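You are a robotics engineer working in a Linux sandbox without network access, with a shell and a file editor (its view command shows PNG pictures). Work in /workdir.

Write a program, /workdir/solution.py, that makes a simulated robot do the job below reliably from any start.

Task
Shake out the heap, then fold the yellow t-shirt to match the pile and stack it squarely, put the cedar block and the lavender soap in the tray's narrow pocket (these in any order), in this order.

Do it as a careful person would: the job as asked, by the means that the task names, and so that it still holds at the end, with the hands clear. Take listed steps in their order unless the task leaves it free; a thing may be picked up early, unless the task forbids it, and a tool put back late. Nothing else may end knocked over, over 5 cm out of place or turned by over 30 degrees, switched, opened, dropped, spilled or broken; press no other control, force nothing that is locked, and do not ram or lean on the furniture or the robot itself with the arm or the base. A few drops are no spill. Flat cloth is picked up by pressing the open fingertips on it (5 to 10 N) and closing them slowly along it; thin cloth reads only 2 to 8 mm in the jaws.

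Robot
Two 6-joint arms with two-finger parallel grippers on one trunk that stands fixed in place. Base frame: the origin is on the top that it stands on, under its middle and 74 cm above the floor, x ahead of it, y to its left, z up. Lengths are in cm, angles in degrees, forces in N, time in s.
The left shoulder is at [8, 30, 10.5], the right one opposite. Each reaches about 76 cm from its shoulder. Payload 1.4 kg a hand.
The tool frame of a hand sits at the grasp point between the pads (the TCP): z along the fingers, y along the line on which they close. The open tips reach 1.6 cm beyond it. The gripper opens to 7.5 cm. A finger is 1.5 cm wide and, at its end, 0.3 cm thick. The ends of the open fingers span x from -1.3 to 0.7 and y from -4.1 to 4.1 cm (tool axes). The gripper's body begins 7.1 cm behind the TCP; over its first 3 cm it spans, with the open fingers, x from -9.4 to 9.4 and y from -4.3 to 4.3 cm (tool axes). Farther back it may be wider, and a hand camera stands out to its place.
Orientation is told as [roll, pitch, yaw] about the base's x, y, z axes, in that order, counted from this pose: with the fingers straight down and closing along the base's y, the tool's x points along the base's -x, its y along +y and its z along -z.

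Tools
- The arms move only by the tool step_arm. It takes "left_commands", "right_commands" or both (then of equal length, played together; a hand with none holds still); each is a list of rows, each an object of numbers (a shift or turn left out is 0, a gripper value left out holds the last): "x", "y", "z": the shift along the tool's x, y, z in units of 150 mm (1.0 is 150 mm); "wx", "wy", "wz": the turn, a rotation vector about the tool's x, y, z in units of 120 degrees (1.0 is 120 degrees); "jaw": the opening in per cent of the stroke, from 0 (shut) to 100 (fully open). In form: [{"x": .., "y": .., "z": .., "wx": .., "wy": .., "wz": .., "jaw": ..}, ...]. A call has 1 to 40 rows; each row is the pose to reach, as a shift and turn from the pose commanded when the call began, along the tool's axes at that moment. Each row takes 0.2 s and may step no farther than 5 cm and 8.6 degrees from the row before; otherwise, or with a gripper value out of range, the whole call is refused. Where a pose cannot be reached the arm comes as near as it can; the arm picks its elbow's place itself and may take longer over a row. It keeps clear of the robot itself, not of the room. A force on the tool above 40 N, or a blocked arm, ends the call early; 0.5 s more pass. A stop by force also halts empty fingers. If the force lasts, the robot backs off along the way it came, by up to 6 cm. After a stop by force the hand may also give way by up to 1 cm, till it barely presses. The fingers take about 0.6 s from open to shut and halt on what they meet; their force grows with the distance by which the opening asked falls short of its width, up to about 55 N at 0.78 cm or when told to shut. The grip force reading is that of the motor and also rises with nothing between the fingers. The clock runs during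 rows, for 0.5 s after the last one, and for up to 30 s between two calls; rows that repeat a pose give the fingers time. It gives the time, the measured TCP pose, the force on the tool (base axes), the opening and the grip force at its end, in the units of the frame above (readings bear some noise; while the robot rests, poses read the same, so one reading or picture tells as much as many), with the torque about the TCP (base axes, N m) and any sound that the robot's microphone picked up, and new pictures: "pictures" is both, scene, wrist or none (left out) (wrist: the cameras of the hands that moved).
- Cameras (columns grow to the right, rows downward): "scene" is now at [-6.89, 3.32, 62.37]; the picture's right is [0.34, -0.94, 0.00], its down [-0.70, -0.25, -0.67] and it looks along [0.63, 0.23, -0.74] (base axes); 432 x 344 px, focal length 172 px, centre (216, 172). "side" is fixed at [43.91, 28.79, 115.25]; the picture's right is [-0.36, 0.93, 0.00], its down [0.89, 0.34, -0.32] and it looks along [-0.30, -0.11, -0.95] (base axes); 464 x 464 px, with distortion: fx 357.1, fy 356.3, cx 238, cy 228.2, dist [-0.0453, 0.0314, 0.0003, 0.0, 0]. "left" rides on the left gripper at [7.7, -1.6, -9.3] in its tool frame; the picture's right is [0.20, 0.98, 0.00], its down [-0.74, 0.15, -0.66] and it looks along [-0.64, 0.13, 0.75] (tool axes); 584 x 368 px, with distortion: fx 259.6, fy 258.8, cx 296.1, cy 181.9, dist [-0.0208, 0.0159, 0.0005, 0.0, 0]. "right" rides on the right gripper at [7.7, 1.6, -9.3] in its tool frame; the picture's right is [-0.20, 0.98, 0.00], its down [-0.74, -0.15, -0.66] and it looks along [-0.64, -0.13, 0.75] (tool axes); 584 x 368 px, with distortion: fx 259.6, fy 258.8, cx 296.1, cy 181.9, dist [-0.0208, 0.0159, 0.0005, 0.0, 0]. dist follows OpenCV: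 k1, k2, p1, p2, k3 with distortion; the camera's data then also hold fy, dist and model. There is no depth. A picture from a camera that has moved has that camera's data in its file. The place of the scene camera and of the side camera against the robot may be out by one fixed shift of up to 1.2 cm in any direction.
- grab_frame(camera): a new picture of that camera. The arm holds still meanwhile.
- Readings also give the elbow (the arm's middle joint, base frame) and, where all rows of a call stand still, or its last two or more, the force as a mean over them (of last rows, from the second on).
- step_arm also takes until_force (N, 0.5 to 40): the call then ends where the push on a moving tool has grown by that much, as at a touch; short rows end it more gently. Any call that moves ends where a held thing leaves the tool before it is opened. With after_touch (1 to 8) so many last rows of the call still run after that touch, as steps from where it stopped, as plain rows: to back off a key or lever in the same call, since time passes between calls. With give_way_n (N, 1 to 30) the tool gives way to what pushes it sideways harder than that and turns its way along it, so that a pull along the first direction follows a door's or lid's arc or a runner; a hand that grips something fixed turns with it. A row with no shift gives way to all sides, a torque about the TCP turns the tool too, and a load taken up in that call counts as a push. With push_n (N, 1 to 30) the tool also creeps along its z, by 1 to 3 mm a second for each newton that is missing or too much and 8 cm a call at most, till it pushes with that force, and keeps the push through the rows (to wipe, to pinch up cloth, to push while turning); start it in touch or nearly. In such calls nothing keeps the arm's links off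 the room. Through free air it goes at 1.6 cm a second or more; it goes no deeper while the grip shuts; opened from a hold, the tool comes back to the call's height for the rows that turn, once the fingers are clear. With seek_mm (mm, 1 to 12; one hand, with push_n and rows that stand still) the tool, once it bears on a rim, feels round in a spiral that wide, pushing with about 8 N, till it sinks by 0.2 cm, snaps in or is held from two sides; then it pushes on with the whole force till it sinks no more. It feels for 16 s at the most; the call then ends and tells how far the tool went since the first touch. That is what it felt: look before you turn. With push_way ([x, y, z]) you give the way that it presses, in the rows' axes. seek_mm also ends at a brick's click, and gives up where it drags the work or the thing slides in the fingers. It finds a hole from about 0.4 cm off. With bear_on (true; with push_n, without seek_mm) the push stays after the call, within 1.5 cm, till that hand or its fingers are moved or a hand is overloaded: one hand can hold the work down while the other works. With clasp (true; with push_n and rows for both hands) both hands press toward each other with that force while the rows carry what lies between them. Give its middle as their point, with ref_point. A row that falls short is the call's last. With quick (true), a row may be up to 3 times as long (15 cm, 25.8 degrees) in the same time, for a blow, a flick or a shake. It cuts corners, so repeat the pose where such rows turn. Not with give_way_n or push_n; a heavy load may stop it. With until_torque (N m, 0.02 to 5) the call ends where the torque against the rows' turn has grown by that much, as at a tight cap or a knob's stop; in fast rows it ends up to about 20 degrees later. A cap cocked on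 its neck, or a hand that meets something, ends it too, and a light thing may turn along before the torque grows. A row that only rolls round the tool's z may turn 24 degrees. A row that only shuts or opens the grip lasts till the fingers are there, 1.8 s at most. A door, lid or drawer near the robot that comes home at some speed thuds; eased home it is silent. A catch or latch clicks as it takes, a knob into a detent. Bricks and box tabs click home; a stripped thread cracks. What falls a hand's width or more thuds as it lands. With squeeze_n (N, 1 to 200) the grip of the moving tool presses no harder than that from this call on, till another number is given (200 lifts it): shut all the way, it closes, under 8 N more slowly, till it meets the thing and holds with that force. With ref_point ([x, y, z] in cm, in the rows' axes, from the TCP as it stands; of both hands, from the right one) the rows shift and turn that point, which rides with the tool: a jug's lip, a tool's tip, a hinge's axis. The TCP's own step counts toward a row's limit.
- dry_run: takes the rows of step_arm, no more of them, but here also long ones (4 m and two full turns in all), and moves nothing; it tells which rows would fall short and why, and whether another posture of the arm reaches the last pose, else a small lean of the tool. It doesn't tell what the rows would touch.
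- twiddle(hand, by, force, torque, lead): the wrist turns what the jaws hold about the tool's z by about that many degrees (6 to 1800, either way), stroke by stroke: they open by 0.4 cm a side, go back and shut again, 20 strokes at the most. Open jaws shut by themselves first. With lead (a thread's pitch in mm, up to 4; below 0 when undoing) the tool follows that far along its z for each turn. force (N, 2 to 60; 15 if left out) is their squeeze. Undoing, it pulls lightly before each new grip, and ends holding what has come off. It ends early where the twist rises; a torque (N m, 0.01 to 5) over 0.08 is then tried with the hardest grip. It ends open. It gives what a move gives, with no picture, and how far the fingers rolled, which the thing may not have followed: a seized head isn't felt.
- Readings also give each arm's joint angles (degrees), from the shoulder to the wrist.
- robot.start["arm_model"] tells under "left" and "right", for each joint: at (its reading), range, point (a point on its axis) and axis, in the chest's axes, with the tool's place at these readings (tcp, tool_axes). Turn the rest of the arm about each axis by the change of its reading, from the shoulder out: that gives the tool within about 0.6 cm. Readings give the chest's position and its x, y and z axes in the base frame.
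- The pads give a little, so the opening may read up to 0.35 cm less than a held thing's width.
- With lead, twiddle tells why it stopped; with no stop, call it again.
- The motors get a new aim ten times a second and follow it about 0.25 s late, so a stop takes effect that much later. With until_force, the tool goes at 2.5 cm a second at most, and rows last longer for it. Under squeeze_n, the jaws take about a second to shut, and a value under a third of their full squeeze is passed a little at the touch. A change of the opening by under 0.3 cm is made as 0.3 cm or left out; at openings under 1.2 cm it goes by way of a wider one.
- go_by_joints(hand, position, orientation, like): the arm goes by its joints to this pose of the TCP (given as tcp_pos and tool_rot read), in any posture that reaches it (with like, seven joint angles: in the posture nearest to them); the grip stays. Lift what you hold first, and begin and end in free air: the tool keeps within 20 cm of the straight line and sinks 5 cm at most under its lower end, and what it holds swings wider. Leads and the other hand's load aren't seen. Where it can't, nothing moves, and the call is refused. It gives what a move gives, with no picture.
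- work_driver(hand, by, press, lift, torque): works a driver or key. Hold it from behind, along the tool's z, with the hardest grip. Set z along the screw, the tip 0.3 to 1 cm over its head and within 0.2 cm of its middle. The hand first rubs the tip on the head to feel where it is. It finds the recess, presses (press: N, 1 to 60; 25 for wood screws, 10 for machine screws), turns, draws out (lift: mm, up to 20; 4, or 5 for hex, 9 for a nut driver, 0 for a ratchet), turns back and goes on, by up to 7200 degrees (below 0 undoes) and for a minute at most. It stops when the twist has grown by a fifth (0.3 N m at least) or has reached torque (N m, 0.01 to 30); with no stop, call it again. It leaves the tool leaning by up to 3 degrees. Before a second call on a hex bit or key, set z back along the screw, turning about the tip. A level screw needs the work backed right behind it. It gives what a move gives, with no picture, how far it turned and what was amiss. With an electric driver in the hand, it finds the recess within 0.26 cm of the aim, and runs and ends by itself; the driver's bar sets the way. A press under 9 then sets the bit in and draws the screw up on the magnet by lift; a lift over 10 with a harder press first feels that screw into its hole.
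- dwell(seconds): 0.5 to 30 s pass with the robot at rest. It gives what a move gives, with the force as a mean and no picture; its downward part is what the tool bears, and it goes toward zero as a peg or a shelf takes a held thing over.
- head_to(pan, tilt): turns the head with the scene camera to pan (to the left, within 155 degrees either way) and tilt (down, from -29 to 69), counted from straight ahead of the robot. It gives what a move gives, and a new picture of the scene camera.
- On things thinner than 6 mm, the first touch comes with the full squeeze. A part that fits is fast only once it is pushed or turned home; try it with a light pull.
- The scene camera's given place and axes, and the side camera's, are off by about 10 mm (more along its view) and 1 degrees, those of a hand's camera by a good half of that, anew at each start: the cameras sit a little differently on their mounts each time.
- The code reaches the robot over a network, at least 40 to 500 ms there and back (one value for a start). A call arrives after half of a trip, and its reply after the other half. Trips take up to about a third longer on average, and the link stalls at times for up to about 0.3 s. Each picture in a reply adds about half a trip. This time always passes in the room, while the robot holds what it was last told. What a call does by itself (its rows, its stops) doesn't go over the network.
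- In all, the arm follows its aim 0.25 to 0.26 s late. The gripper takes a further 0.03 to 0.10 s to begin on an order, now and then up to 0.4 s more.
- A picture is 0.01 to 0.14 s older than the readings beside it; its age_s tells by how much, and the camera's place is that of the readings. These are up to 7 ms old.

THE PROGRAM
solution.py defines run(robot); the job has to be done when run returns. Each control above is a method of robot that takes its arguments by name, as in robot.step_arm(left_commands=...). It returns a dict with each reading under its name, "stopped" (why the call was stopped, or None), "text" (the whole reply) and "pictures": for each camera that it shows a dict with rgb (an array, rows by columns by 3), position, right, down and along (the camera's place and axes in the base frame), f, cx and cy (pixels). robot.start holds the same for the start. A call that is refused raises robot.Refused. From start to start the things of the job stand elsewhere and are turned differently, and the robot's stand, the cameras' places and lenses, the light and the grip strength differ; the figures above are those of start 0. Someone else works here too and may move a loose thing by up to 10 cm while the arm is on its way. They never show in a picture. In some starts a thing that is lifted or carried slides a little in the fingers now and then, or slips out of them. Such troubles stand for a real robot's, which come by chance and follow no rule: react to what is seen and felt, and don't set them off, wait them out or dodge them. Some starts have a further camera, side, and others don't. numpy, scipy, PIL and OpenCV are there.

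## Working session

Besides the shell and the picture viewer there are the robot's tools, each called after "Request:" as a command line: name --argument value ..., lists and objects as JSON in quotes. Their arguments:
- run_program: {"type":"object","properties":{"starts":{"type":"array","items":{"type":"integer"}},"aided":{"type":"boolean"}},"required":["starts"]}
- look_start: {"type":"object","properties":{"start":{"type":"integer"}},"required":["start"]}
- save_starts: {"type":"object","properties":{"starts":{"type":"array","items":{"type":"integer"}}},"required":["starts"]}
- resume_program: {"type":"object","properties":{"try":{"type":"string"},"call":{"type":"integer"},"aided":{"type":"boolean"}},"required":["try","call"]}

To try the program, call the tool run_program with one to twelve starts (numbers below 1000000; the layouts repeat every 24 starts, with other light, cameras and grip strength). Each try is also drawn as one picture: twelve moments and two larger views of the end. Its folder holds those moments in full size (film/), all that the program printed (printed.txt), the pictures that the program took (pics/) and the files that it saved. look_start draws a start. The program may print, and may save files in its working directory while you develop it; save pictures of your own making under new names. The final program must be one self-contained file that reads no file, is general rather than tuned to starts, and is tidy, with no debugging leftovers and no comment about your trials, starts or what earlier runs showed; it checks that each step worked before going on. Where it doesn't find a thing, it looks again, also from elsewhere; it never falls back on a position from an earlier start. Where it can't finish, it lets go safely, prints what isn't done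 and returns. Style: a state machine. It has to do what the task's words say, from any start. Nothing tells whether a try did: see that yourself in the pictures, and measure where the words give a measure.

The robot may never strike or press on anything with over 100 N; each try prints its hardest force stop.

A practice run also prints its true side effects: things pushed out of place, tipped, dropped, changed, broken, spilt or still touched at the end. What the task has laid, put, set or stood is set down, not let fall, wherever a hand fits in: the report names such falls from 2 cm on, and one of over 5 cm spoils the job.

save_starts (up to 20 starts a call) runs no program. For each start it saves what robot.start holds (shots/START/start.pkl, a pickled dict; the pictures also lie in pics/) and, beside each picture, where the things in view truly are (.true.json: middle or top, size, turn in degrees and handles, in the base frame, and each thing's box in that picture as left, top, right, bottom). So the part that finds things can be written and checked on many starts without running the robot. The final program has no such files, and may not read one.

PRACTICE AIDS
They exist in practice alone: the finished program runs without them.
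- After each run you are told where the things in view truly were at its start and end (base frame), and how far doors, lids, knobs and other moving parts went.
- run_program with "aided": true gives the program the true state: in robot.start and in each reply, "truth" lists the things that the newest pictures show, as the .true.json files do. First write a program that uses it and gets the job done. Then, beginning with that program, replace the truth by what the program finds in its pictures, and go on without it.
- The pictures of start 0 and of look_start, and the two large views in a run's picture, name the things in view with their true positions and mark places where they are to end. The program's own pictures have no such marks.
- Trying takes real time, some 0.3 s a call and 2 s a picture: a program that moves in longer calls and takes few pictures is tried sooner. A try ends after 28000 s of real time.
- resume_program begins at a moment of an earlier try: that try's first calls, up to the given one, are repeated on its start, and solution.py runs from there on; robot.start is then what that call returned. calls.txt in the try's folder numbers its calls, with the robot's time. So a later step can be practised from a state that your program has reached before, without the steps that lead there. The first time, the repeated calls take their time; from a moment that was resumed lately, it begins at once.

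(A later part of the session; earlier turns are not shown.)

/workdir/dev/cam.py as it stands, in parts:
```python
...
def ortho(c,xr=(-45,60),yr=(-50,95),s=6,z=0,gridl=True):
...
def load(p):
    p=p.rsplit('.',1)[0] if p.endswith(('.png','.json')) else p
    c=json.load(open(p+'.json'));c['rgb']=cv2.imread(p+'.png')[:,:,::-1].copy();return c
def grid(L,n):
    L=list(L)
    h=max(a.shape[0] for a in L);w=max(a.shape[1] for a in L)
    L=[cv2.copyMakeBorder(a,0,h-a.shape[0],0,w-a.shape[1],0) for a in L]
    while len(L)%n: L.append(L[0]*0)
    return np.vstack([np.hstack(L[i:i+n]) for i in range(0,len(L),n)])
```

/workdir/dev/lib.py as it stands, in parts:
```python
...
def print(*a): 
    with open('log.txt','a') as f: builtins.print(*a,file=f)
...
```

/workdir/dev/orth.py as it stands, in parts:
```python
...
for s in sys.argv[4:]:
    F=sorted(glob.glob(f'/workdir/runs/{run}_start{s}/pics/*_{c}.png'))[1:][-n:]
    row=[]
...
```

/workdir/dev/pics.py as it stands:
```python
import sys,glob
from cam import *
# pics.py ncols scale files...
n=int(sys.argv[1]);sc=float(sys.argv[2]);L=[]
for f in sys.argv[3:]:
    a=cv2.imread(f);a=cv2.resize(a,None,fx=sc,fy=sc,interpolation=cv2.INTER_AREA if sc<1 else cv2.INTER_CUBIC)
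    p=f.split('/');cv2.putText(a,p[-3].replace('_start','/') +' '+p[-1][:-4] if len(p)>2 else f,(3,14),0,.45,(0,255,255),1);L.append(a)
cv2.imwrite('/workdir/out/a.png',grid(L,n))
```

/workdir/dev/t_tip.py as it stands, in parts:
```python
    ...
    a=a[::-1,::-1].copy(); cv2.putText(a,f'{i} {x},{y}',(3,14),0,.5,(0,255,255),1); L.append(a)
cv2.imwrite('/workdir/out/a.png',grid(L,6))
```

Request:
run_program --starts '[13,37,61,85,109,133,157,181,196,218,246,284]' --aided true

```text
start 13: the program ran to its end; ended at 145 s after 68 calls; force stops 0; side effects: none; picture: runs/014_start13/film.png
truly, at the start (base frame, cm): yellow t-shirt middle [30.5, -0.4, 3.2], its own corners (two of the hem, then the upper outer ends) [[37.9, 2.6, 0.1], [31.3, -0.5, 0.1], [22.6, 7.4, 0.1], [38.2, -5.9, 0.1]], the middle of its top edge [21.9, -1.0, 0.5], 21% lying open; cedar block middle [37.9, -25.5, 1.0], turned 116.0 degrees; tray's narrow pocket top [16.3, 53.0, 0.4], turned 90.0 degrees; lavender soap middle [28.1, -23.2, 1.0], turned 97.0 degrees; folded t-shirt middle [33.9, 53.2, 3.6], turned 91.0 degrees; folded t-shirt middle [33.1, 53.1, 1.5], turned 89.0 degrees; drawer tray middle [30.5, 53.0, 1.3], turned 90.0 degrees
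truly, at the end (base frame, cm): yellow t-shirt middle [29.0, 52.4, 5.2], its own corners (two of the hem, then the upper outer ends) [[47.6, 53.4, 4.2], [38.1, 56.5, 6.7], [13.4, 55.8, 3.9], [20.8, 54.5, 1.6]], the middle of its top edge [14.6, 60.2, 2.4], 30% lying open; cedar block middle [36.1, -34.7, 1.0], turned 177.0 degrees; tray's narrow pocket top [16.3, 53.0, 0.4], turned 90.0 degrees; lavender soap middle [25.9, -34.8, 1.0], turned 97.0 degrees; folded t-shirt middle [33.9, 53.2, 3.6], turned 91.0 degrees; folded t-shirt middle [33.1, 53.1, 1.5], turned 89.0 degrees; drawer tray middle [30.5, 53.0, 1.3], turned 90.0 degrees

start 37: the program ran to its end; ended at 143 s after 68 calls; force stops 0; side effects: none; picture: runs/014_start37/film.png
truly, at the start (base frame, cm): yellow t-shirt middle [30.5, -0.4, 3.2], its own corners (two of the hem, then the upper outer ends) [[37.9, 2.6, 0.1], [31.3, -0.5, 0.1], [22.6, 7.4, 0.1], [38.2, -5.9, 0.1]], the middle of its top edge [21.9, -1.0, 0.5], 21% lying open; cedar block middle [37.9, -25.5, 1.0], turned 116.0 degrees; tray's narrow pocket top [16.3, 53.0, 0.4], turned 90.0 degrees; lavender soap middle [28.1, -23.2, 1.0], turned 97.0 degrees; folded t-shirt middle [33.9, 53.2, 3.6], turned 91.0 degrees; folded t-shirt middle [33.1, 53.1, 1.5], turned 89.0 degrees; drawer tray middle [30.5, 53.0, 1.3], turned 90.0 degrees
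truly, at the end (base frame, cm): yellow t-shirt middle [29.7, 51.8, 5.1], its own corners (two of the hem, then the upper outer ends) [[47.0, 58.3, 1.9], [38.7, 48.9, 7.5], [13.9, 51.4, 6.4], [20.2, 56.2, 2.5]], the middle of its top edge [13.4, 53.4, 3.1], 31% lying open; cedar block middle [36.1, -34.8, 1.0], turned 177.0 degrees; lavender soap middle [26.0, -34.8, 1.0], turned 92.0 degrees; folded t-shirt middle [33.9, 53.2, 3.6], turned 91.0 degrees; folded t-shirt middle [33.1, 53.1, 1.5], turned 89.0 degrees; drawer tray middle [30.5, 53.0, 1.3], turned 90.0 degrees

start 61: the program ran to its end; ended at 172 s after 68 calls; force stops 0; side effects: none; picture: runs/014_start61/film.png
truly, at the start (base frame, cm): yellow t-shirt middle [30.5, -0.4, 3.2], its own corners (two of the hem, then the upper outer ends) [[37.9, 2.6, 0.1], [31.3, -0.5, 0.1], [22.6, 7.4, 0.1], [38.2, -5.9, 0.1]], the middle of its top edge [21.9, -1.0, 0.5], 21% lying open; cedar block middle [37.9, -25.5, 1.0], turned 116.0 degrees; tray's narrow pocket top [16.3, 53.0, 0.4], turned 90.0 degrees; lavender soap middle [28.1, -23.2, 1.0], turned 97.0 degrees; folded t-shirt middle [33.9, 53.2, 3.6], turned 91.0 degrees; folded t-shirt middle [33.1, 53.1, 1.5], turned 89.0 degrees; drawer tray middle [30.5, 53.0, 1.3], turned 90.0 degrees
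truly, at the end (base frame, cm): yellow t-shirt middle [34.3, 52.4, 4.7], its own corners (two of the hem, then the upper outer ends) [[50.6, 56.2, 0.3], [52.1, 61.9, 0.2], [27.3, 56.4, 5.4], [21.8, 51.0, 1.8]], the middle of its top edge [18.3, 55.5, 3.6], 38% lying open; cedar block middle [36.2, -34.6, 1.0], turned 178.0 degrees; tray's narrow pocket top [16.3, 53.0, 0.4], turned 90.0 degrees; lavender soap middle [26.2, -35.0, 1.0], turned 90.0 degrees; folded t-shirt middle [33.9, 53.2, 3.6], turned 91.0 degrees; folded t-shirt middle [33.1, 53.1, 1.5], turned 89.0 degrees; drawer tray middle [30.5, 53.0, 1.3], turned 90.0 degrees

start 85: the program ran to its end; ended at 74 s after 32 calls; force stops 1, the hardest at 40 N; side effects: none; picture: runs/014_start85/film.png
truly, at the start (base frame, cm): yellow t-shirt middle [30.5, -0.4, 3.2], its own corners (two of the hem, then the upper outer ends) [[37.9, 2.6, 0.1], [31.3, -0.5, 0.1], [22.6, 7.4, 0.1], [38.2, -5.9, 0.1]], the middle of its top edge [21.9, -1.0, 0.5], 21% lying open; cedar block middle [37.9, -25.5, 1.0], turned 116.0 degrees; tray's narrow pocket top [16.3, 53.0, 0.4], turned 90.0 degrees; lavender soap middle [28.1, -23.2, 1.0], turned 97.0 degrees; folded t-shirt middle [33.9, 53.2, 3.6], turned 91.0 degrees; folded t-shirt middle [33.1, 53.1, 1.5], turned 89.0 degrees; drawer tray middle [30.5, 53.0, 1.3], turned 90.0 degrees
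truly, at the end (base frame, cm): yellow t-shirt middle [36.5, 16.3, 1.7], its own corners (two of the hem, then the upper outer ends) [[41.9, 14.4, 0.2], [37.2, 16.2, 0.3], [18.0, 22.9, 4.1], [39.9, -2.4, 0.4]], the middle of its top edge [36.6, 22.0, 1.1], 34% lying open; cedar block middle [36.3, -34.7, 1.0], turned 176.0 degrees; tray's narrow pocket top [16.3, 53.0, 0.4], turned 90.0 degrees; lavender soap middle [26.1, -34.8, 1.0], turned 89.0 degrees
EXC Trouble('the shirt slipped from the fingers')

start 109: the program ran to its end; ended at 112 s after 81 calls; force stops 0; side effects: none; picture: runs/014_start109/film.png
truly, at the start (base frame, cm): yellow t-shirt middle [30.5, -0.4, 3.2], its own corners (two of the hem, then the upper outer ends) [[37.9, 2.6, 0.1], [31.3, -0.5, 0.1], [22.6, 7.4, 0.1], [38.2, -5.9, 0.1]], the middle of its top edge [21.9, -1.0, 0.5], 21% lying open; cedar block middle [37.9, -25.5, 1.0], turned 116.0 degrees; tray's narrow pocket top [16.3, 53.0, 0.4], turned 90.0 degrees; lavender soap middle [28.1, -23.2, 1.0], turned 97.0 degrees; folded t-shirt middle [33.9, 53.2, 3.6], turned 91.0 degrees; folded t-shirt middle [33.1, 53.1, 1.5], turned 89.0 degrees; drawer tray middle [30.5, 53.0, 1.3], turned 90.0 degrees
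truly, at the end (base frame, cm): yellow t-shirt middle [24.5, -0.8, 0.9], its own corners (two of the hem, then the upper outer ends) [[41.3, -10.4, 0.2], [40.7, 16.6, 1.2], [18.2, 21.3, 0.1], [18.6, -19.7, 1.9]], the middle of its top edge [17.3, 1.2, 0.2], 62% lying open; cedar block middle [35.7, -34.8, 1.0], turned 178.0 degrees; tray's narrow pocket top [16.3, 53.0, 0.4], turned 90.0 degrees; lavender soap middle [26.0, -35.1, 1.0], turned 90.0 degrees; folded t-shirt middle [33.9, 53.2, 3.6], turned 91.0 degrees; folded t-shirt middle [33.1, 53.1, 1.5], turned 89.0 degrees; drawer tray middle [30.5, 53.0, 1.3], turned 90.0 degrees
EXC Trouble('the shirt slipped from the fingers')

start 133: the program ran to its end; ended at 89 s after 44 calls; force stops 0; side effects: none; picture: runs/014_start133/film.png
truly, at the start (base frame, cm): yellow t-shirt middle [30.5, -0.4, 3.2], its own corners (two of the hem, then the upper outer ends) [[37.9, 2.6, 0.1], [31.3, -0.5, 0.1], [22.6, 7.4, 0.1], [38.2, -5.9, 0.1]], the middle of its top edge [21.9, -1.0, 0.5], 21% lying open; cedar block middle [37.9, -25.5, 1.0], turned 116.0 degrees; tray's narrow pocket top [16.3, 53.0, 0.4], turned 90.0 degrees; lavender soap middle [28.1, -23.2, 1.0], turned 97.0 degrees; folded t-shirt middle [33.9, 53.2, 3.6], turned 91.0 degrees; folded t-shirt middle [33.1, 53.1, 1.5], turned 89.0 degrees; drawer tray middle [30.5, 53.0, 1.3], turned 90.0 degrees
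truly, at the end (base frame, cm): yellow t-shirt middle [25.7, -1.1, 0.8], its own corners (two of the hem, then the upper outer ends) [[19.7, 10.7, 0.6], [25.8, 24.4, 0.2], [48.7, 2.1, 0.7], [21.8, -20.5, 0.9]], the middle of its top edge [32.1, -17.9, 0.2], 65% lying open; cedar block middle [36.2, -34.7, 1.0], turned 177.0 degrees; tray's narrow pocket top [16.3, 53.0, 0.4], turned 90.0 degrees; lavender soap middle [26.3, -34.9, 1.0], turned 91.0 degrees; folded t-shirt middle [33.9, 53.2, 3.6], turned 91.0 degrees; folded t-shirt middle [33.1, 53.1, 1.5], turned 89.0 degrees; drawer tray middle [30.5, 53.0, 1.3], turned 90.0 degrees
EXC Trouble('the shirt slipped from the fingers')

start 157: the program ran to its end; ended at 42 s after 22 calls; force stops 0; side effects: tee is still touched; picture: runs/014_start157/film.png
truly, at the start (base frame, cm): yellow t-shirt middle [30.5, -0.4, 3.2], its own corners (two of the hem, then the upper outer ends) [[37.9, 2.6, 0.1], [31.3, -0.5, 0.1], [22.6, 7.4, 0.1], [38.2, -5.9, 0.1]], the middle of its top edge [21.9, -1.0, 0.5], 21% lying open; cedar block middle [37.9, -25.5, 1.0], turned 116.0 degrees; tray's narrow pocket top [16.3, 53.0, 0.4], turned 90.0 degrees; lavender soap middle [28.1, -23.2, 1.0], turned 97.0 degrees; folded t-shirt middle [33.9, 53.2, 3.6], turned 91.0 degrees; folded t-shirt middle [33.1, 53.1, 1.5], turned 89.0 degrees; drawer tray middle [30.5, 53.0, 1.3], turned 90.0 degrees
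truly, at the end (base frame, cm): yellow t-shirt middle [30.5, -0.1, 3.2], its own corners (two of the hem, then the upper outer ends) [[37.9, 2.6, 0.1], [31.1, -0.2, 0.1], [22.2, 8.2, 5.8], [38.6, -6.6, 0.1]], the middle of its top edge [21.8, -0.9, 0.5], 22% lying open; cedar block middle [36.2, -34.7, 1.0], turned 177.0 degrees; tray's narrow pocket top [16.3, 53.0, 0.4], turned 90.0 degrees; lavender soap middle [26.3, -34.7, 1.0], turned 90.0 degrees
EXC Trouble('the shirt slipped from the fingers')

start 181: the program ran to its end; ended at 164 s after 68 calls; force stops 0; side effects: none; picture: runs/014_start181/film.png
truly, at the start (base frame, cm): yellow t-shirt middle [30.5, -0.4, 3.2], its own corners (two of the hem, then the upper outer ends) [[37.9, 2.6, 0.1], [31.3, -0.5, 0.1], [22.6, 7.4, 0.1], [38.2, -5.9, 0.1]], the middle of its top edge [21.9, -1.0, 0.5], 21% lying open; cedar block middle [37.9, -25.5, 1.0], turned 116.0 degrees; tray's narrow pocket top [16.3, 53.0, 0.4], turned 90.0 degrees; lavender soap middle [28.1, -23.2, 1.0], turned 97.0 degrees; folded t-shirt middle [33.9, 53.2, 3.6], turned 91.0 degrees; folded t-shirt middle [33.1, 53.1, 1.5], turned 89.0 degrees; drawer tray middle [30.5, 53.0, 1.3], turned 90.0 degrees
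truly, at the end (base frame, cm): yellow t-shirt middle [35.2, 51.3, 4.9], its own corners (two of the hem, then the upper outer ends) [[14.9, 43.6, 1.1], [13.9, 54.6, 2.5], [40.8, 44.0, 8.0], [38.5, 47.4, 4.8]], the middle of its top edge [53.2, 55.0, -1.6], 41% lying open; cedar block middle [36.0, -34.7, 1.0], turned 176.0 degrees; tray's narrow pocket top [16.3, 53.0, 0.4], turned 90.0 degrees; lavender soap middle [26.2, -34.8, 1.0], turned 90.0 degrees; folded t-shirt middle [33.9, 53.2, 3.6], turned 91.0 degrees; folded t-shirt middle [33.1, 53.1, 1.5], turned 89.0 degrees; drawer tray middle [30.5, 53.0, 1.3], turned 90.0 degrees

start 196: the program ran to its end; ended at 123 s after 54 calls; force stops 0; side effects: none; picture: runs/014_start196/film.png
truly, at the start (base frame, cm): yellow t-shirt middle [24.5, 0.6, 3.2], its own corners (two of the hem, then the upper outer ends) [[31.5, 4.3, 0.1], [25.3, 0.6, 0.1], [15.9, 7.5, 0.1], [32.7, -4.1, 0.1]], the middle of its top edge [16.0, -0.8, 0.5], 21% lying open; cedar block middle [32.2, -18.3, 1.0], turned 82.0 degrees; tray's narrow pocket top [9.9, 58.2, 0.4], turned 90.0 degrees; lavender soap middle [24.0, -23.9, 1.0], turned 102.0 degrees; folded t-shirt middle [27.5, 58.3, 3.6], turned 90.0 degrees; folded t-shirt middle [26.7, 58.2, 1.5], turned 89.0 degrees; drawer tray middle [24.1, 58.1, 1.3], turned 90.0 degrees
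truly, at the end (base frame, cm): yellow t-shirt middle [24.1, -2.6, 0.7], its own corners (two of the hem, then the upper outer ends) [[17.0, 15.7, 0.4], [30.9, 15.9, 0.2], [45.7, -4.2, 0.8], [18.9, -16.4, 1.9]], the middle of its top edge [26.3, -19.7, 0.2], 65% lying open; cedar block middle [36.4, -34.8, 1.0], turned 97.0 degrees; tray's narrow pocket top [9.9, 58.2, 0.4], turned 90.0 degrees; lavender soap middle [26.3, -34.8, 1.0], turned 89.0 degrees; folded t-shirt middle [26.7, 58.2, 1.5], turned 89.0 degrees; folded t-shirt middle [27.5, 58.3, 3.6], turned 90.0 degrees; drawer tray middle [24.1, 58.1, 1.3], turned 90.0 degrees
EXC Trouble('the shirt slipped from the fingers')

start 218: the program ran to its end; ended at 19 s after 22 calls; force stops 0; side effects: none; picture: runs/014_start218/film.png
truly, at the start (base frame, cm): yellow t-shirt middle [13.9, 5.1, 3.2], its own corners (two of the hem, then the upper outer ends) [[21.8, 5.5, 0.1], [14.6, 4.7, 0.1], [9.0, 15.0, 0.1], [19.3, -2.7, 0.1]], the middle of its top edge [5.5, 7.4, 0.5], 20% lying open; cedar block middle [23.2, -14.5, 1.0], turned 89.0 degrees; tray's narrow pocket top [1.3, 63.0, 0.4], turned 90.0 degrees; lavender soap middle [13.6, -18.6, 1.0], turned 63.0 degrees; folded t-shirt middle [18.9, 63.2, 3.6], turned 91.0 degrees; folded t-shirt middle [18.1, 63.1, 1.5], turned 89.0 degrees; drawer tray middle [15.5, 63.0, 1.3], turned 90.0 degrees
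truly, at the end (base frame, cm): yellow t-shirt middle [13.9, 5.1, 3.2], its own corners (two of the hem, then the upper outer ends) [[21.8, 5.5, 0.1], [14.6, 4.7, 0.1], [9.0, 15.0, 0.1], [19.3, -2.7, 0.1]], the middle of its top edge [5.5, 7.4, 0.5], 20% lying open; cedar block middle [32.9, -32.6, 1.0], turned 90.0 degrees; tray's narrow pocket top [1.3, 63.0, 0.4], turned 90.0 degrees; lavender soap middle [13.6, -18.6, 1.0], turned 63.0 degrees; folded t-shirt middle [18.9, 63.2, 3.6], turned 91.0 degrees; folded t-shirt middle [18.1, 63.1, 1.5], turned 89.0 degrees; drawer tray middle [15.5, 63.0, 1.3], turned 90.0 degrees
EXC Trouble('the right hand finds no way to its place')

start 246: the program ran to its end; ended at 137 s after 67 calls; force stops 1, the hardest at 40 N; side effects: none; picture: runs/014_start246/film.png
truly, at the start (base frame, cm): yellow t-shirt middle [14.8, 3.4, 3.2], its own corners (two of the hem, then the upper outer ends) [[22.7, 3.4, 0.1], [15.4, 3.0, 0.1], [10.3, 13.5, 0.1], [19.9, -4.6, 0.1]], the middle of its top edge [6.5, 6.1, 0.5], 20% lying open; cedar block middle [26.1, -18.9, 1.0], turned 100.0 degrees; tray's narrow pocket top [8.4, 58.7, 0.4], turned 91.0 degrees; lavender soap middle [18.1, -24.0, 1.0], turned 90.0 degrees; folded t-shirt middle [26.0, 59.1, 3.6], turned 91.0 degrees; folded t-shirt middle [25.2, 58.9, 1.5], turned 90.0 degrees; drawer tray middle [22.6, 58.9, 1.3], turned 91.0 degrees
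truly, at the end (base frame, cm): yellow t-shirt middle [20.3, -1.2, 0.9], its own corners (two of the hem, then the upper outer ends) [[21.6, 14.7, 3.3], [23.8, 20.9, 0.2], [27.0, -7.9, 1.4], [16.2, -15.3, 1.4]], the middle of its top edge [24.7, -19.8, 0.2], 48% lying open; cedar block middle [36.4, -35.0, 1.0], turned 88.0 degrees; tray's narrow pocket top [8.4, 58.7, 0.4], turned 91.0 degrees; lavender soap middle [26.1, -35.0, 1.0], turned 90.0 degrees

start 284: the program ran to its end; ended at 144 s after 68 calls; force stops 0; side effects: none; picture: runs/014_start284/film.png
truly, at the start (base frame, cm): yellow t-shirt middle [17.0, 6.7, 3.2], its own corners (two of the hem, then the upper outer ends) [[25.0, 6.6, 0.1], [17.7, 6.3, 0.1], [12.7, 16.8, 0.1], [22.0, -1.3, 0.1]], the middle of its top edge [8.8, 9.5, 0.5], 20% lying open; cedar block middle [34.6, -18.4, 1.0], turned 73.0 degrees; tray's narrow pocket top [11.3, 58.0, 0.4], turned 90.0 degrees; lavender soap middle [22.0, -20.5, 1.0], turned 73.0 degrees; folded t-shirt middle [28.9, 58.2, 3.6], turned 91.0 degrees; folded t-shirt middle [28.1, 58.1, 1.5], turned 89.0 degrees; drawer tray middle [25.5, 58.0, 1.3], turned 90.0 degrees
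truly, at the end (base frame, cm): yellow t-shirt middle [20.0, 56.2, 5.3], its own corners (two of the hem, then the upper outer ends) [[38.4, 55.4, 6.2], [27.9, 54.1, 5.8], [6.4, 48.1, 2.5], [14.0, 59.6, 3.6]], the middle of its top edge [10.1, 58.6, 0.8], 35% lying open; cedar block middle [36.2, -34.8, 1.0], turned 97.0 degrees; lavender soap middle [25.9, -34.9, 1.0], turned 93.0 degrees; folded t-shirt middle [28.9, 58.2, 3.6], turned 91.0 degrees; folded t-shirt middle [28.1, 58.1, 1.5], turned 89.0 degrees
```

```bash
cd /workdir; cd dev; for s in 13 37 61 181; do ls ../runs/014_start$s/pics/*_side.png | wc -l; done; python3 - <<'E'
import glob
from cam import *
L=[]
for s in (13,37,61,181):
    F=sorted(glob.glob(f'/workdir/runs/014_start{s}/pics/*_side.png'))[1:]
    print(s,[f.split('/')[-1][:3] for f in F])
E
cut -c1-200 ../runs/014_start13/log.txt | tail -62
```

```text
16
16
16
16
13 ['029', '037', '039', '041', '047', '052', '054', '059', '061', '065', '069', '071', '073', '075', '077']
37 ['029', '037', '039', '041', '047', '052', '054', '059', '061', '065', '069', '071', '073', '075', '077']
61 ['029', '037', '039', '041', '047', '052', '054', '059', '061', '065', '069', '071', '073', '075', '077']
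181 ['029', '037', '039', '041', '047', '052', '054', '059', '061', '065', '070', '072', '074', '076', '078']
take block [ 37.92500305 -25.39081764] 116.56505012512207 (array([ 38.68077087, -24.99466705]), 119.74488258361816)
[7] step clear_area/take t=12.5 real=17 | r [38.0,-25.4,2.3] [1,0,-63] F[-1,0,2] o3.14 g22
[9] step clear_area/put t=16.2 real=25 | r [36.3,-34.9,2.4] [0,-1,0] F[1,0,1] o3.14 g22
[10] step clear_area/put/let_go/aside t=19.3 real=29 | r [24.2,-42.2,15.0] [0,0,0] F[2,-1,0] o5.13 g0
[12] step clear_area/take t=20.8 real=32 | r [28.1,-23.1,10.9] [0,0,0] F[-1,0,0] o7.5 g0
take soap [ 28.25       -23.29081726] 90.0 (array([ 28.33200073, -22.24181557]), 100.30484676361084)
[13] step clear_area/take t=24.7 real=38 | r [28.4,-23.0,2.2] [0,0,0] F[0,0,2] o5.82 g22
[15] step clear_area/put t=27.4 real=43 | r [26.2,-35.0,2.2] [0,0,0] F[-1,1,1] o5.82 g22
[16] step clear_area/put/let_go/aside t=30.3 real=47 | r [23.7,-42.0,14.8] [0,0,0] F[-2,2,-1] o7.5 g0
[17] step clear_area t=31.2 real=49 | r [23.8,-42.0,14.8] [0,0,0] F[-1,2,-1] o7.5 g0
[20] step shake_out/pinch t=33.7 real=55 | l [23.3,7.4,4.0] [-1,0,34] F[0,0,2] o4.0 g0 | r [39.0,-6.0,4.3] [0,-1,45] F[-1,-1,1] o4.0 g0
[21] step shake_out/pinch t=37.1 real=115 | l [23.8,6.7,2.2] [-3,0,34] F[0,-1,10] o0.21 g58 | r [38.8,-5.8,2.2] [1,-1,45] F[2,1,6] o0.19 g58
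[22] step shake_out/carry t=42.3 real=195 | l [54.1,25.2,35.3] [30,-49,-44] F[4,0,3] o0.2 g59 | r [53.9,-17.2,35.6] [-22,-55,42] F[0,1,1] o0.18 g58
[23] step shake_out/carry t=45.7 real=244 | l [20.2,21.1,3.9] [0,-1,-11] F[1,1,1] o0.2 g58 | r [14.1,-12.8,4.0] [1,0,20] F[2,1,2] o0.19 g58
[24] step shake_out/let_go/aside t=49.2 real=295 | l [24.0,42.1,14.9] [1,0,0] F[0,-1,-1] o4.0 g0
   shirt [[[43.5,-9.8,0.2],[42.1,21.4,0.8],[19.6,24.1,2.0],[14.4,-14.7,2.7]],'neck',[18.8,6.1,0.2],'open',0.68,'top',3.7]
[27] step spread/pinch t=52.1 real=334 | l [42.0,-4.5,3.7] [0,-10,-10] F[-8,6,-1] o4.0 g0
[28] step spread/pinch t=59.5 real=426 | l [42.2,-5.0,2.4] [-2,-11,-9] F[1,-2,6] o0.37 g18
[29] step spread/carry t=64.8 real=489 | l [56.5,22.0,29.5] [39,-14,-85] F[0,-1,-1] o0.33 g16 | r [56.1,-11.4,35.8] [-54,-26,94] F[-1,1,-2] o0.18 g58
[30] step spread/carry t=69.2 real=547 | l [16.6,21.4,2.8] [0,-2,-80] F[2,-1,3] o0.33 g16 | r [9.9,-10.5,2.8] [0,-3,80] F[1,4,2] o0.19 g58
   shirt [[[19.7,20.0,2.4],[38.7,28.4,1.2],[54.0,0.5,-0.9],[11.0,-10.8,1.2]],'neck',[33.1,-13.4,0.2],'open',0.87,'top',2.9]
[32] step fold_near/turn_over/carry t=72.3 real=592 | l [26.6,20.7,2.7] [-19,5,-80] F[-3,0,0] o0.33 g15 | r [25.5,-13.0,2.9] [18,-1,80] F[0,1,1] o0.18 g58
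   shirt [[[25.0,18.9,0.4],[38.3,28.3,1.2],[54.0,0.5,-0.6],[24.7,-13.6,0.5]],'neck',[32.9,-13.6,0.2],'open',0.69,'top',3.0]
[34] step fold_near/let_go/aside t=76.5 real=628 | l [23.9,41.8,14.8] [0,0,-1] F[-1,-1,-1] o3.02 g0 | r [23.8,-41.8,15.0] [1,0,1] F[-1,1,-2] o2.98 g0
   shirt [[[24.7,19.2,0.5],[37.3,28.7,1.2],[53.9,0.5,-0.7],[24.5,-13.2,0.6]],'neck',[33.0,-13.7,0.2],'open',0.73,'top',4.0]
[36] step draw_in/pinch t=78.8 real=634 | l [21.9,24.8,3.8] [-1,0,-2] F[0,0,3] o4.03 g0 | r [20.8,-12.4,3.8] [1,0,-1] F[0,1,2] o3.98 g0
[37] step draw_in/pinch t=81.8 real=679 | l [21.8,24.2,1.9] [-3,0,-2] F[0,0,12] o0.23 g58 | r [21.0,-11.7,2.0] [3,0,-2] F[1,0,10] o0.34 g58
[38] step draw_in/carry t=83.6 real=705 | l [18.1,17.5,2.6] [-1,0,0] F[1,0,2] o0.23 g58 | r [18.5,-18.9,2.5] [2,-1,0] F[1,2,1] o0.34 g58
[39] step draw_in/let_go/aside t=91.6 real=773 | l [23.9,42.2,14.9] [1,0,0] F[0,-1,0] o3.02 g0 | r [24.1,-41.9,14.8] [0,0,0] F[-2,1,-2] o3.04 g0
   shirt [[[21.3,13.0,0.5],[33.2,23.5,1.3],[51.7,-3.7,0.5],[22.8,-19.2,1.3]],'neck',[31.1,-19.5,0.2],'open',0.73,'top',2.9]
[41] step fold_far/pinch t=94.2 real=777 | l [33.6,21.8,4.0] [0,0,-90] F[1,-1,1] o4.03 g0 | r [49.9,-2.0,3.7] [-9,-6,90] F[4,4,2] o4.04 g0
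[42] step fold_far/pinch t=97.0 real=814 | l [33.4,22.1,1.7] [0,0,-90] F[-1,0,6] o0.2 g58 | r [49.9,-2.0,2.2] [-8,-5,89] F[-1,0,3] o0.28 g58
[43] step fold_far/turn_over/carry t=101.4 real=877 | l [37.7,21.9,2.9] [19,0,-91] F[0,-2,0] o0.2 g58 | r [20.9,-1.4,3.6] [-19,-1,89] F[1,0,2] o0.28 g58
   shirt [[[25.2,14.7,0.5],[38.3,23.3,1.9],[22.1,-3.5,1.2],[23.6,-17.7,1.2]],'neck',[31.7,-18.9,0.2],'open',0.5,'top',3.2]
[45] step fold_far/let_go/aside t=105.7 real=919 | l [23.9,42.0,14.8] [0,0,0] F[-3,-1,-2] o3.0 g0 | r [23.9,-42.2,14.9] [-1,0,0] F[-1,1,-1] o2.97 g0
   shirt [[[25.1,14.6,0.5],[37.8,23.4,1.5],[22.2,-3.0,2.2],[23.6,-17.6,1.2]],'neck',[31.6,-18.9,0.2],'open',0.5,'top',3.1]
[47] step fold_half/pinch t=108.8 real=927 | l [37.3,22.3,4.1] [1,-1,-46] F[1,1,2] o4.5 g0 | r [23.8,20.3,4.1] [10,-3,-6] F[1,2,1] o4.47 g0
[48] step fold_half/pinch t=112.0 real=965 | l [36.6,22.0,1.7] [0,0,-45] F[-1,1,5] o0.3 g57 | r [23.8,21.0,2.9] [10,-2,-5] F[0,-3,3] o0.21 g58
[49] step fold_half/turn_over/carry t=113.7 real=987 | l [36.2,17.7,10.2] [0,1,-46] F[-2,2,-2] o0.29 g58 | r [22.9,16.6,9.3] [8,-2,-5] F[-2,-3,-2] o0.21 g58
   > left hand out of reach, approached as far as the arm can: row 4 (row 4: the arm would meet the other arm; short by 0.7 cm and 0.0 degrees)
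   shirt [[[25.6,15.5,2.3],[36.7,17.8,9.9],[22.1,-0.9,2.3],[22.8,-15.7,1.2]],'neck',[30.8,-17.5,0.2],'open',0.45,'top',10.9]
A hand fell short of its way.
[51] step fold_half/aside t=116.3 real=1009 | l [36.5,17.5,15.9] [1,-3,-45] F[0,2,-4] o2.99 g0 | r [23.2,16.6,12.9] [12,-3,-6] F[2,3,1] o3.01 g0
   > right hand out of reach, approached as far as the arm can: row 7 (row 7: the arm would meet the other arm; short by 3.0 cm and 4.0 degrees)
   shirt [[[25.9,16.0,0.5],[37.0,23.2,1.2],[22.1,-0.8,2.3],[22.8,-15.7,1.2]],'neck',[30.8,-17.5,0.2],'open',0.5,'top',3.1]
[53] go_b fold_half/aside t=118.7 real=1013 | r [24.4,-42.3,15.0] [-1,0,0] F[2,-1,1] o3.01 g0
[54] go_b fold_half/aside t=120.1 real=1015 | l [24.1,42.2,15.1] [0,1,0] F[3,2,1] o2.99 g0
[55] grab stack/shirt/view t=None real=1016
   > taken
   shirt [[[25.9,16.0,0.5],[37.0,23.2,1.2],[22.1,-0.8,2.3],[22.8,-15.7,1.2]],'neck',[30.8,-17.5,0.2],'open',0.5,'top',3.1]
[57] step stack/pinch t=122.3 real=1022 | l [25.6,21.3,3.8] [0,-35,2] F[1,1,1] o5.49 g0
[58] step stack/pinch t=125.3 real=1049 | l [27.3,20.3,2.5] [-4,-40,4] F[-1,1,8] o0.19 g58
[59] step stack/carry t=131.4 real=1114 | l [12.6,51.9,47.7] [-25,-66,110] F[1,0,-3] o0.18 g58
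   shirt [[[13.0,53.8,40.4],[6.4,50.9,34.2],[8.1,51.3,7.4],[19.2,55.3,7.8]],'neck',[10.4,56.5,5.6],'open',0.11,'top',46.7]
[61] step stack/carry t=137.9 real=1185 | l [52.3,52.6,7.4] [0,-35,90] F[-6,-1,-2] o0.18 g58
   shirt [[[47.7,53.4,4.6],[38.5,56.5,6.8],[13.5,55.8,3.9],[20.8,54.5,1.7]],'neck',[14.7,60.2,2.5],'open',0.29,'top',10.7]
[63] step stack t=140.6 real=1209 | l [52.7,52.6,16.1] [-10,-38,97] F[7,3,3] o5.48 g0
   shirt [[[47.6,53.4,4.2],[38.1,56.5,6.7],[13.4,55.8,3.9],[20.8,54.5,1.6]],'neck',[14.6,60.2,2.4],'open',0.3,'top',10.4]
[65] step stack t=142.9 real=1214 | l [31.9,15.2,16.0] [0,-1,-19] F[-4,2,-3] o5.48 g0
   shirt [[[47.6,53.4,4.2],[38.1,56.5,6.7],[13.4,55.8,3.9],[20.8,54.5,1.6]],'neck',[14.6,60.2,2.4],'open',0.3,'top',10.4]
[67] head stack t=144.9 real=1218
   shirt [[[47.6,53.4,4.2],[38.1,56.5,6.7],[13.4,55.8,3.9],[20.8,54.5,1.6]],'neck',[14.6,60.2,2.4],'open',0.3,'top',10.4]
```

```bash
cd /workdir/dev; cat > sheet.py <<'E'
"""sheet.py RUN cam cols(comma list of indices or all) starts...  -> out/a.png ; ortho views with state names"""
import sys,glob,re
from cam import *
run,c,cols=sys.argv[1],sys.argv[2],sys.argv[3];L=[];S=float(__import__('os').environ.get('S',4.6))
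rows=[]
for s in sys.argv[4:]:
    F=sorted(glob.glob(f'/workdir/runs/{run}_start{s}/pics/*_{c}.png'))[1:]
    idx=range(len(F)) if cols=='all' else [int(i) for i in cols.split(',')]
    row=[]
    for i in idx:
        if -len(F)<=i<len(F):
            a=ortho(load(F[i]),xr=(2,58),yr=(-28,36),s=S,gridl=False);cv2.putText(a,f'{s} {F[i].split("/")[-1][:3]}',(3,14),0,.5,(0,255,255),1);row.append(a)
        else: row.append(np.zeros((10,10,3),np.uint8))
    rows.append(row)
n=int(__import__('os').environ.get('N',0)) or max(map(len,rows))
for r in rows: L+=r+[np.zeros((10,10,3),np.uint8)]*(-len(r)%n)
cv2.imwrite('/workdir/out/a.png',grid(L,n))
E
python3 sheet.py 014 side 0,1,3,4,6,8 13 37 61 181 133
```

```text
(no output)
```

View /workdir/out/a.png

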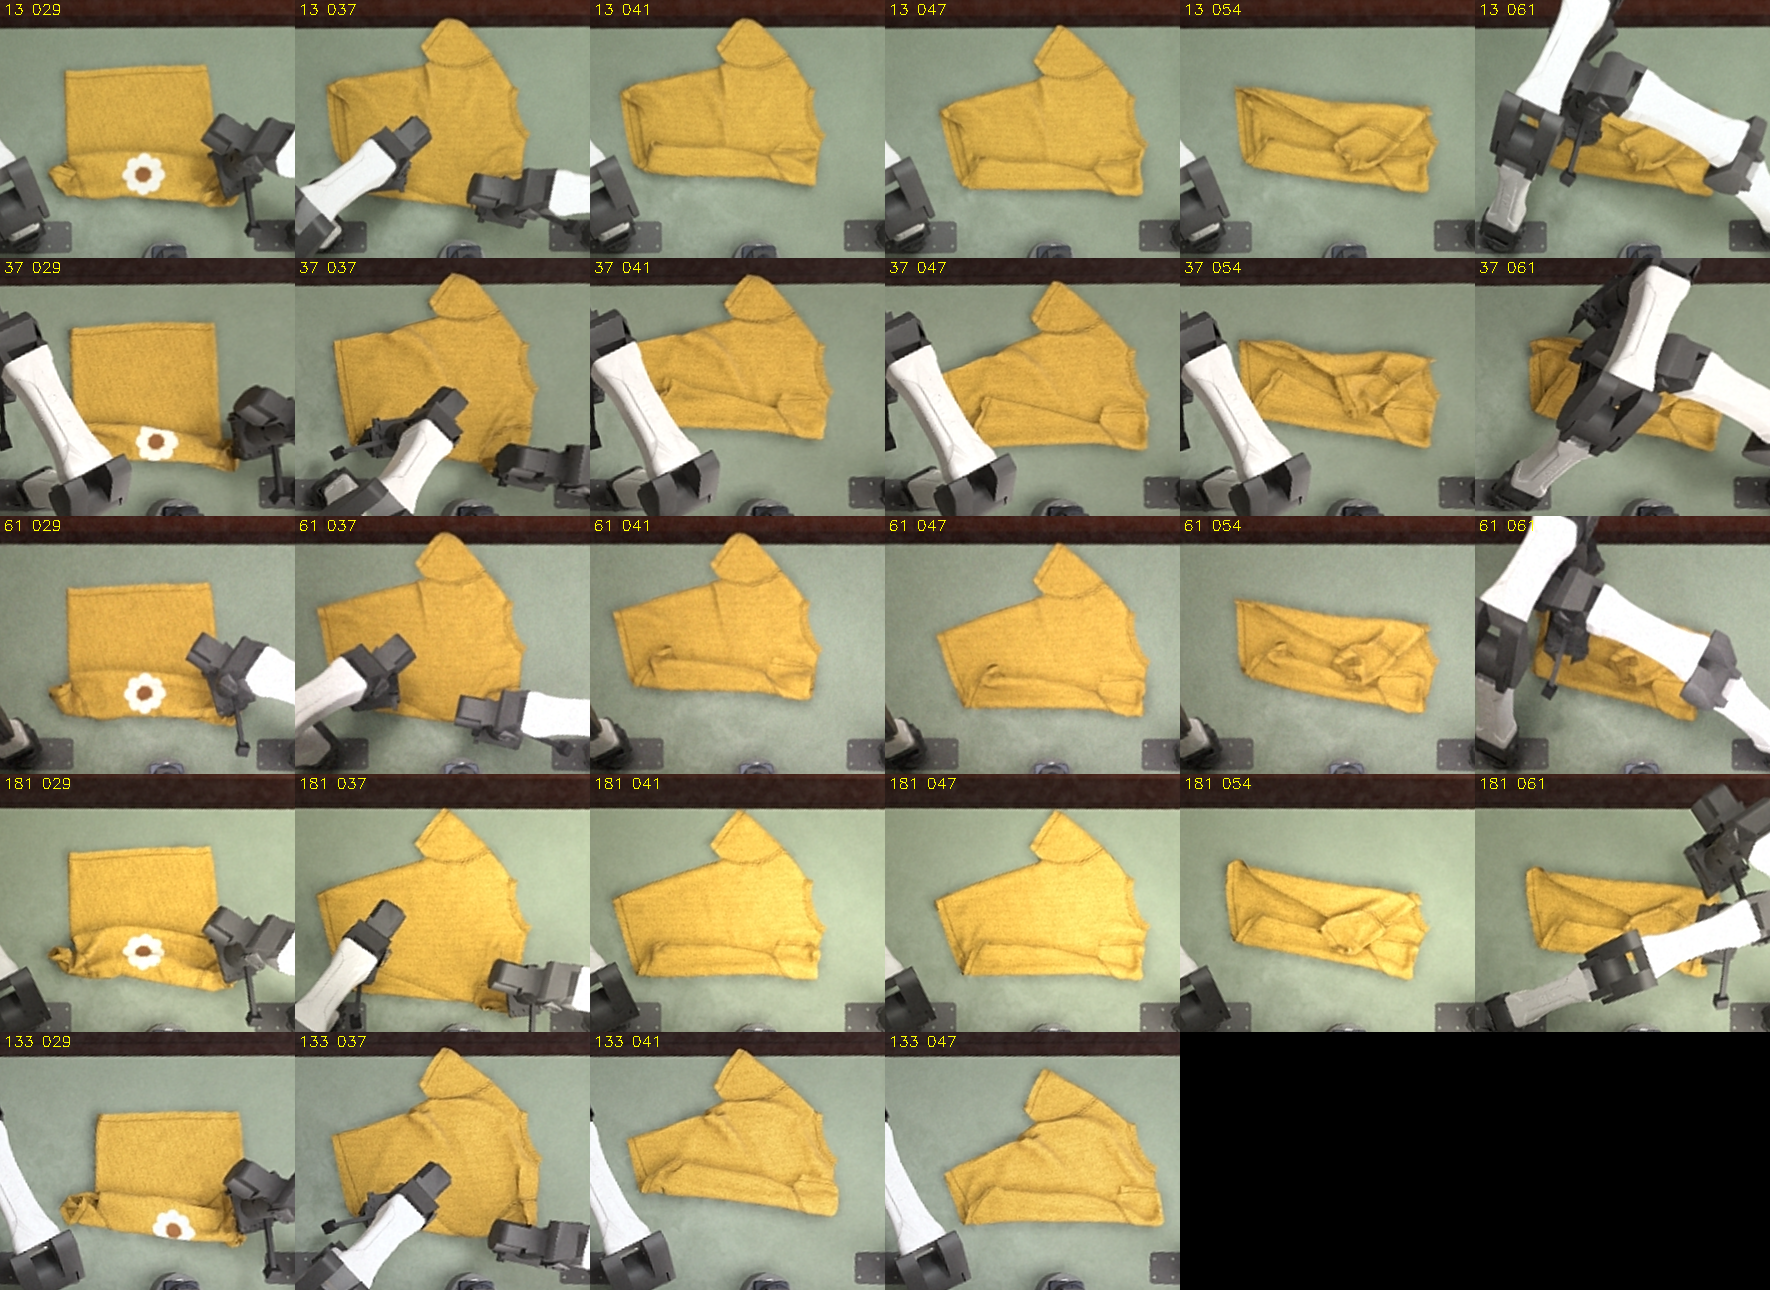

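```bash
cd /workdir/dev; ls ../runs/014_start13/pics/*_scene.png | xargs -n1 basename | tr '\n' ' '; python3 pics.py 4 1 ../runs/014_start13/pics/0{28,36,40,53}_scene.png ../runs/014_start181/pics/0{28,36,40,53}_scene.png
```

```text
000_scene.png 004_scene.png 011_scene.png 018_scene.png 019_scene.png 028_scene.png 036_scene.png 038_scene.png 040_scene.png 046_scene.png 051_scene.png 053_scene.png 058_scene.png 060_scene.png 064_scene.png 068_scene.png 070_scene.png 072_scene.png 074_scene.png 076_scene.png 
```

View /workdir/out/a.png

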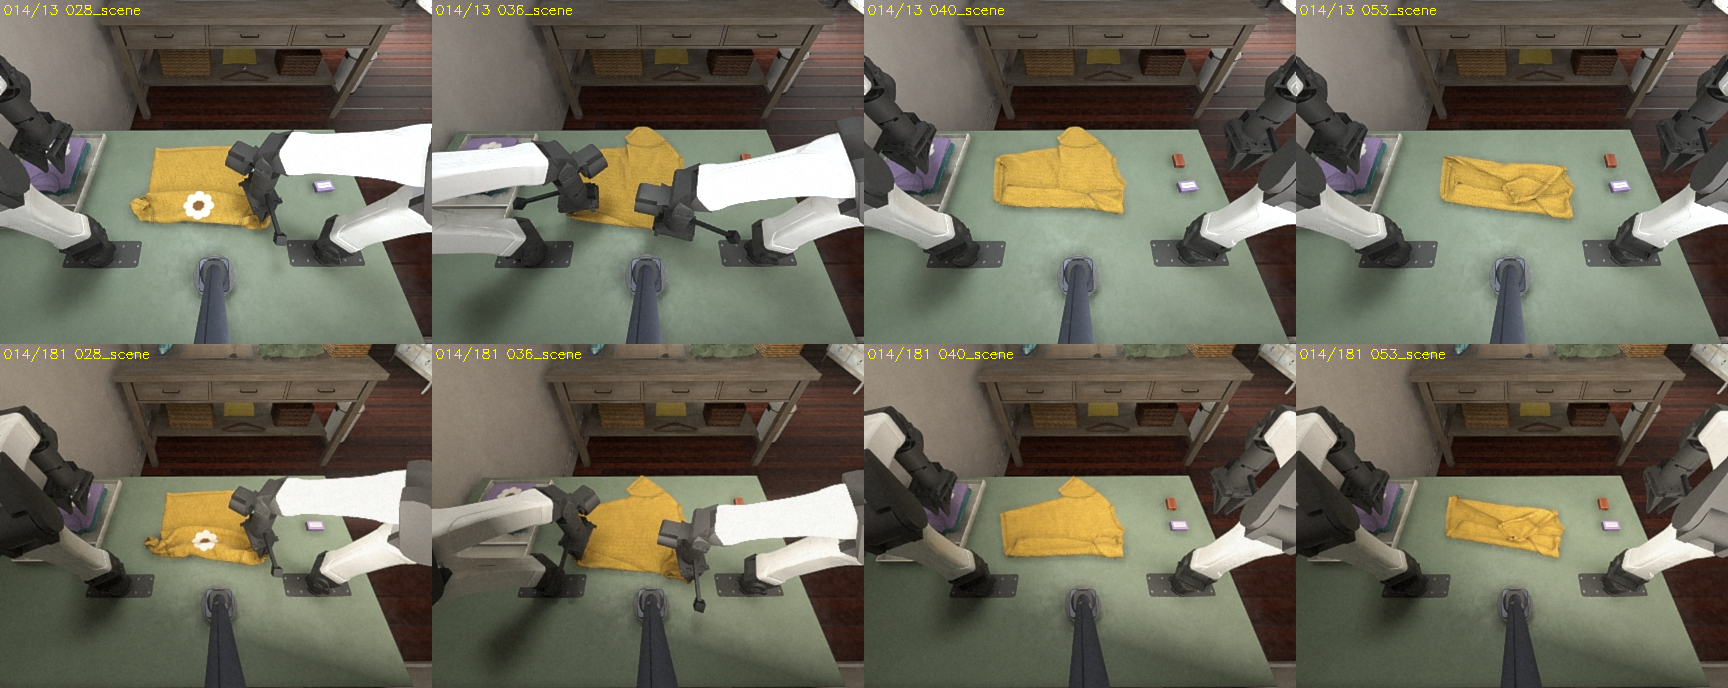

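```bash
cd /workdir/dev; python3 sheet.py 014 side 0,1,3,4,6,8 196 246 284 109 85; for s in 85 157 133 196; do echo == $s; grep -v "^   shirt\|^   dry\|^  File\|^    " ../runs/014_start$s/log.txt | tail -7 | cut -c1-200; done; grep -h dry ../runs/014_start218/log.txt | cut -c1-170 | sort | uniq -c | sort -rn | head -8
```

```text
== 85
   > stops so far: 1, the hardest at 40 N
   > stopped in row 3 (left hand): the force on the tool passed its limit at 40 N (the readings are from after the stop); the commanded pose is now the measured one
[32] step spread/carry t=73.6 real=472 | l [56.1,22.5,29.8] [2,-49,-11] F[-2,0,-2] o0.0 g44 | r [56.3,-11.9,35.8] [19,-62,-2] F[-1,0,-2] o0.07 g0
   > stops so far: 1, the hardest at 40 N
Traceback (most recent call last):
Trouble: the shirt slipped from the fingers

== 157
[21] step shake_out/pinch t=40.6 real=189 | l [23.7,6.6,2.2] [-3,1,34] F[2,-1,9] o0.21 g58 | r [38.7,-5.7,2.2] [1,-1,48] F[0,0,6] o0.2 g10
[22] step shake_out/carry t=42.4 real=219 STOP:stopped in row 3 (right hand): the held thing left the tool; the commanded pose is now the measured one | l [23.0,7.4,8.5] [0,1,34] F[0,-1,0] o0.21 g58 |
   > stopped in row 3 (right hand): the held thing left the tool; the commanded pose is now the measured one
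A hand fell short of its way.
Traceback (most recent call last):
Trouble: the shirt slipped from the fingers

== 133
   > right hand out of reach, approached as far as the arm can: row 1 (row 1: the arm would meet the other arm; short by 0.9 cm and 1.0 degrees)
   > stops so far: 2
   > stopped in row 1 (left hand): the arm was blocked (arm near the other arm); the commanded pose is now the measured one
A hand fell short of its way.
Traceback (most recent call last):
Trouble: the shirt slipped from the fingers

== 196
   > left hand out of reach, approached as far as the arm can: row 1 (row 1: the arm would meet the other arm; short by 1.2 cm and 0.0 degrees)
   > right hand out of reach, approached as far as the arm can: row 1 (row 1: the arm would meet the other arm; short by 1.0 cm and 1.0 degrees)
   > the right forearm leant on something, up to 25 N
A hand fell short of its way.
Traceback (most recent call last):
Trouble: the shirt slipped from the fingers

      3    dry right hand would fall short: row 2, 3 (row 2: the arm would meet the robot's body; short by 5.2 cm and 0.0 degrees; no clear posture reaches the last 
      1    dry right hand would fall short: row 2, 3 (row 2: the arm would meet the robot's body; short by 9.9 cm and 0.0 degrees; no clear posture reaches the last 
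      1    dry right hand would fall short: row 2, 3 (row 2: the arm would meet the robot's body; short by 6.4 cm and 0.0 degrees; no clear posture reaches the last 
      1    dry right hand would fall short: row 2, 3 (row 2: the arm would meet the robot's body; short by 5.2 cm and 1.0 degrees; no clear posture reaches the last 
      1    dry right hand would fall short: row 2, 3 (row 2: the arm would meet the robot's body; short by 2.7 cm and 1.0 degrees; no clear posture reaches the last 
      1    dry right hand would fall short: row 2, 3 (row 2: the arm would meet the robot's body; short by 12.8 cm and 0.0 degrees; no clear posture reaches the last
      1    dry right hand would fall short: row 1, 2, 3 (row 1: joint 6 at its end (1 is at the shoulder); short by 18.7 cm and 80.0 degrees; no clear posture reache
      1    dry right hand would fall short: row 1, 2, 3 (row 1: joint 6 at its end (1 is at the shoulder); short by 16.8 cm and 72.0 degrees; no clear posture reache
```

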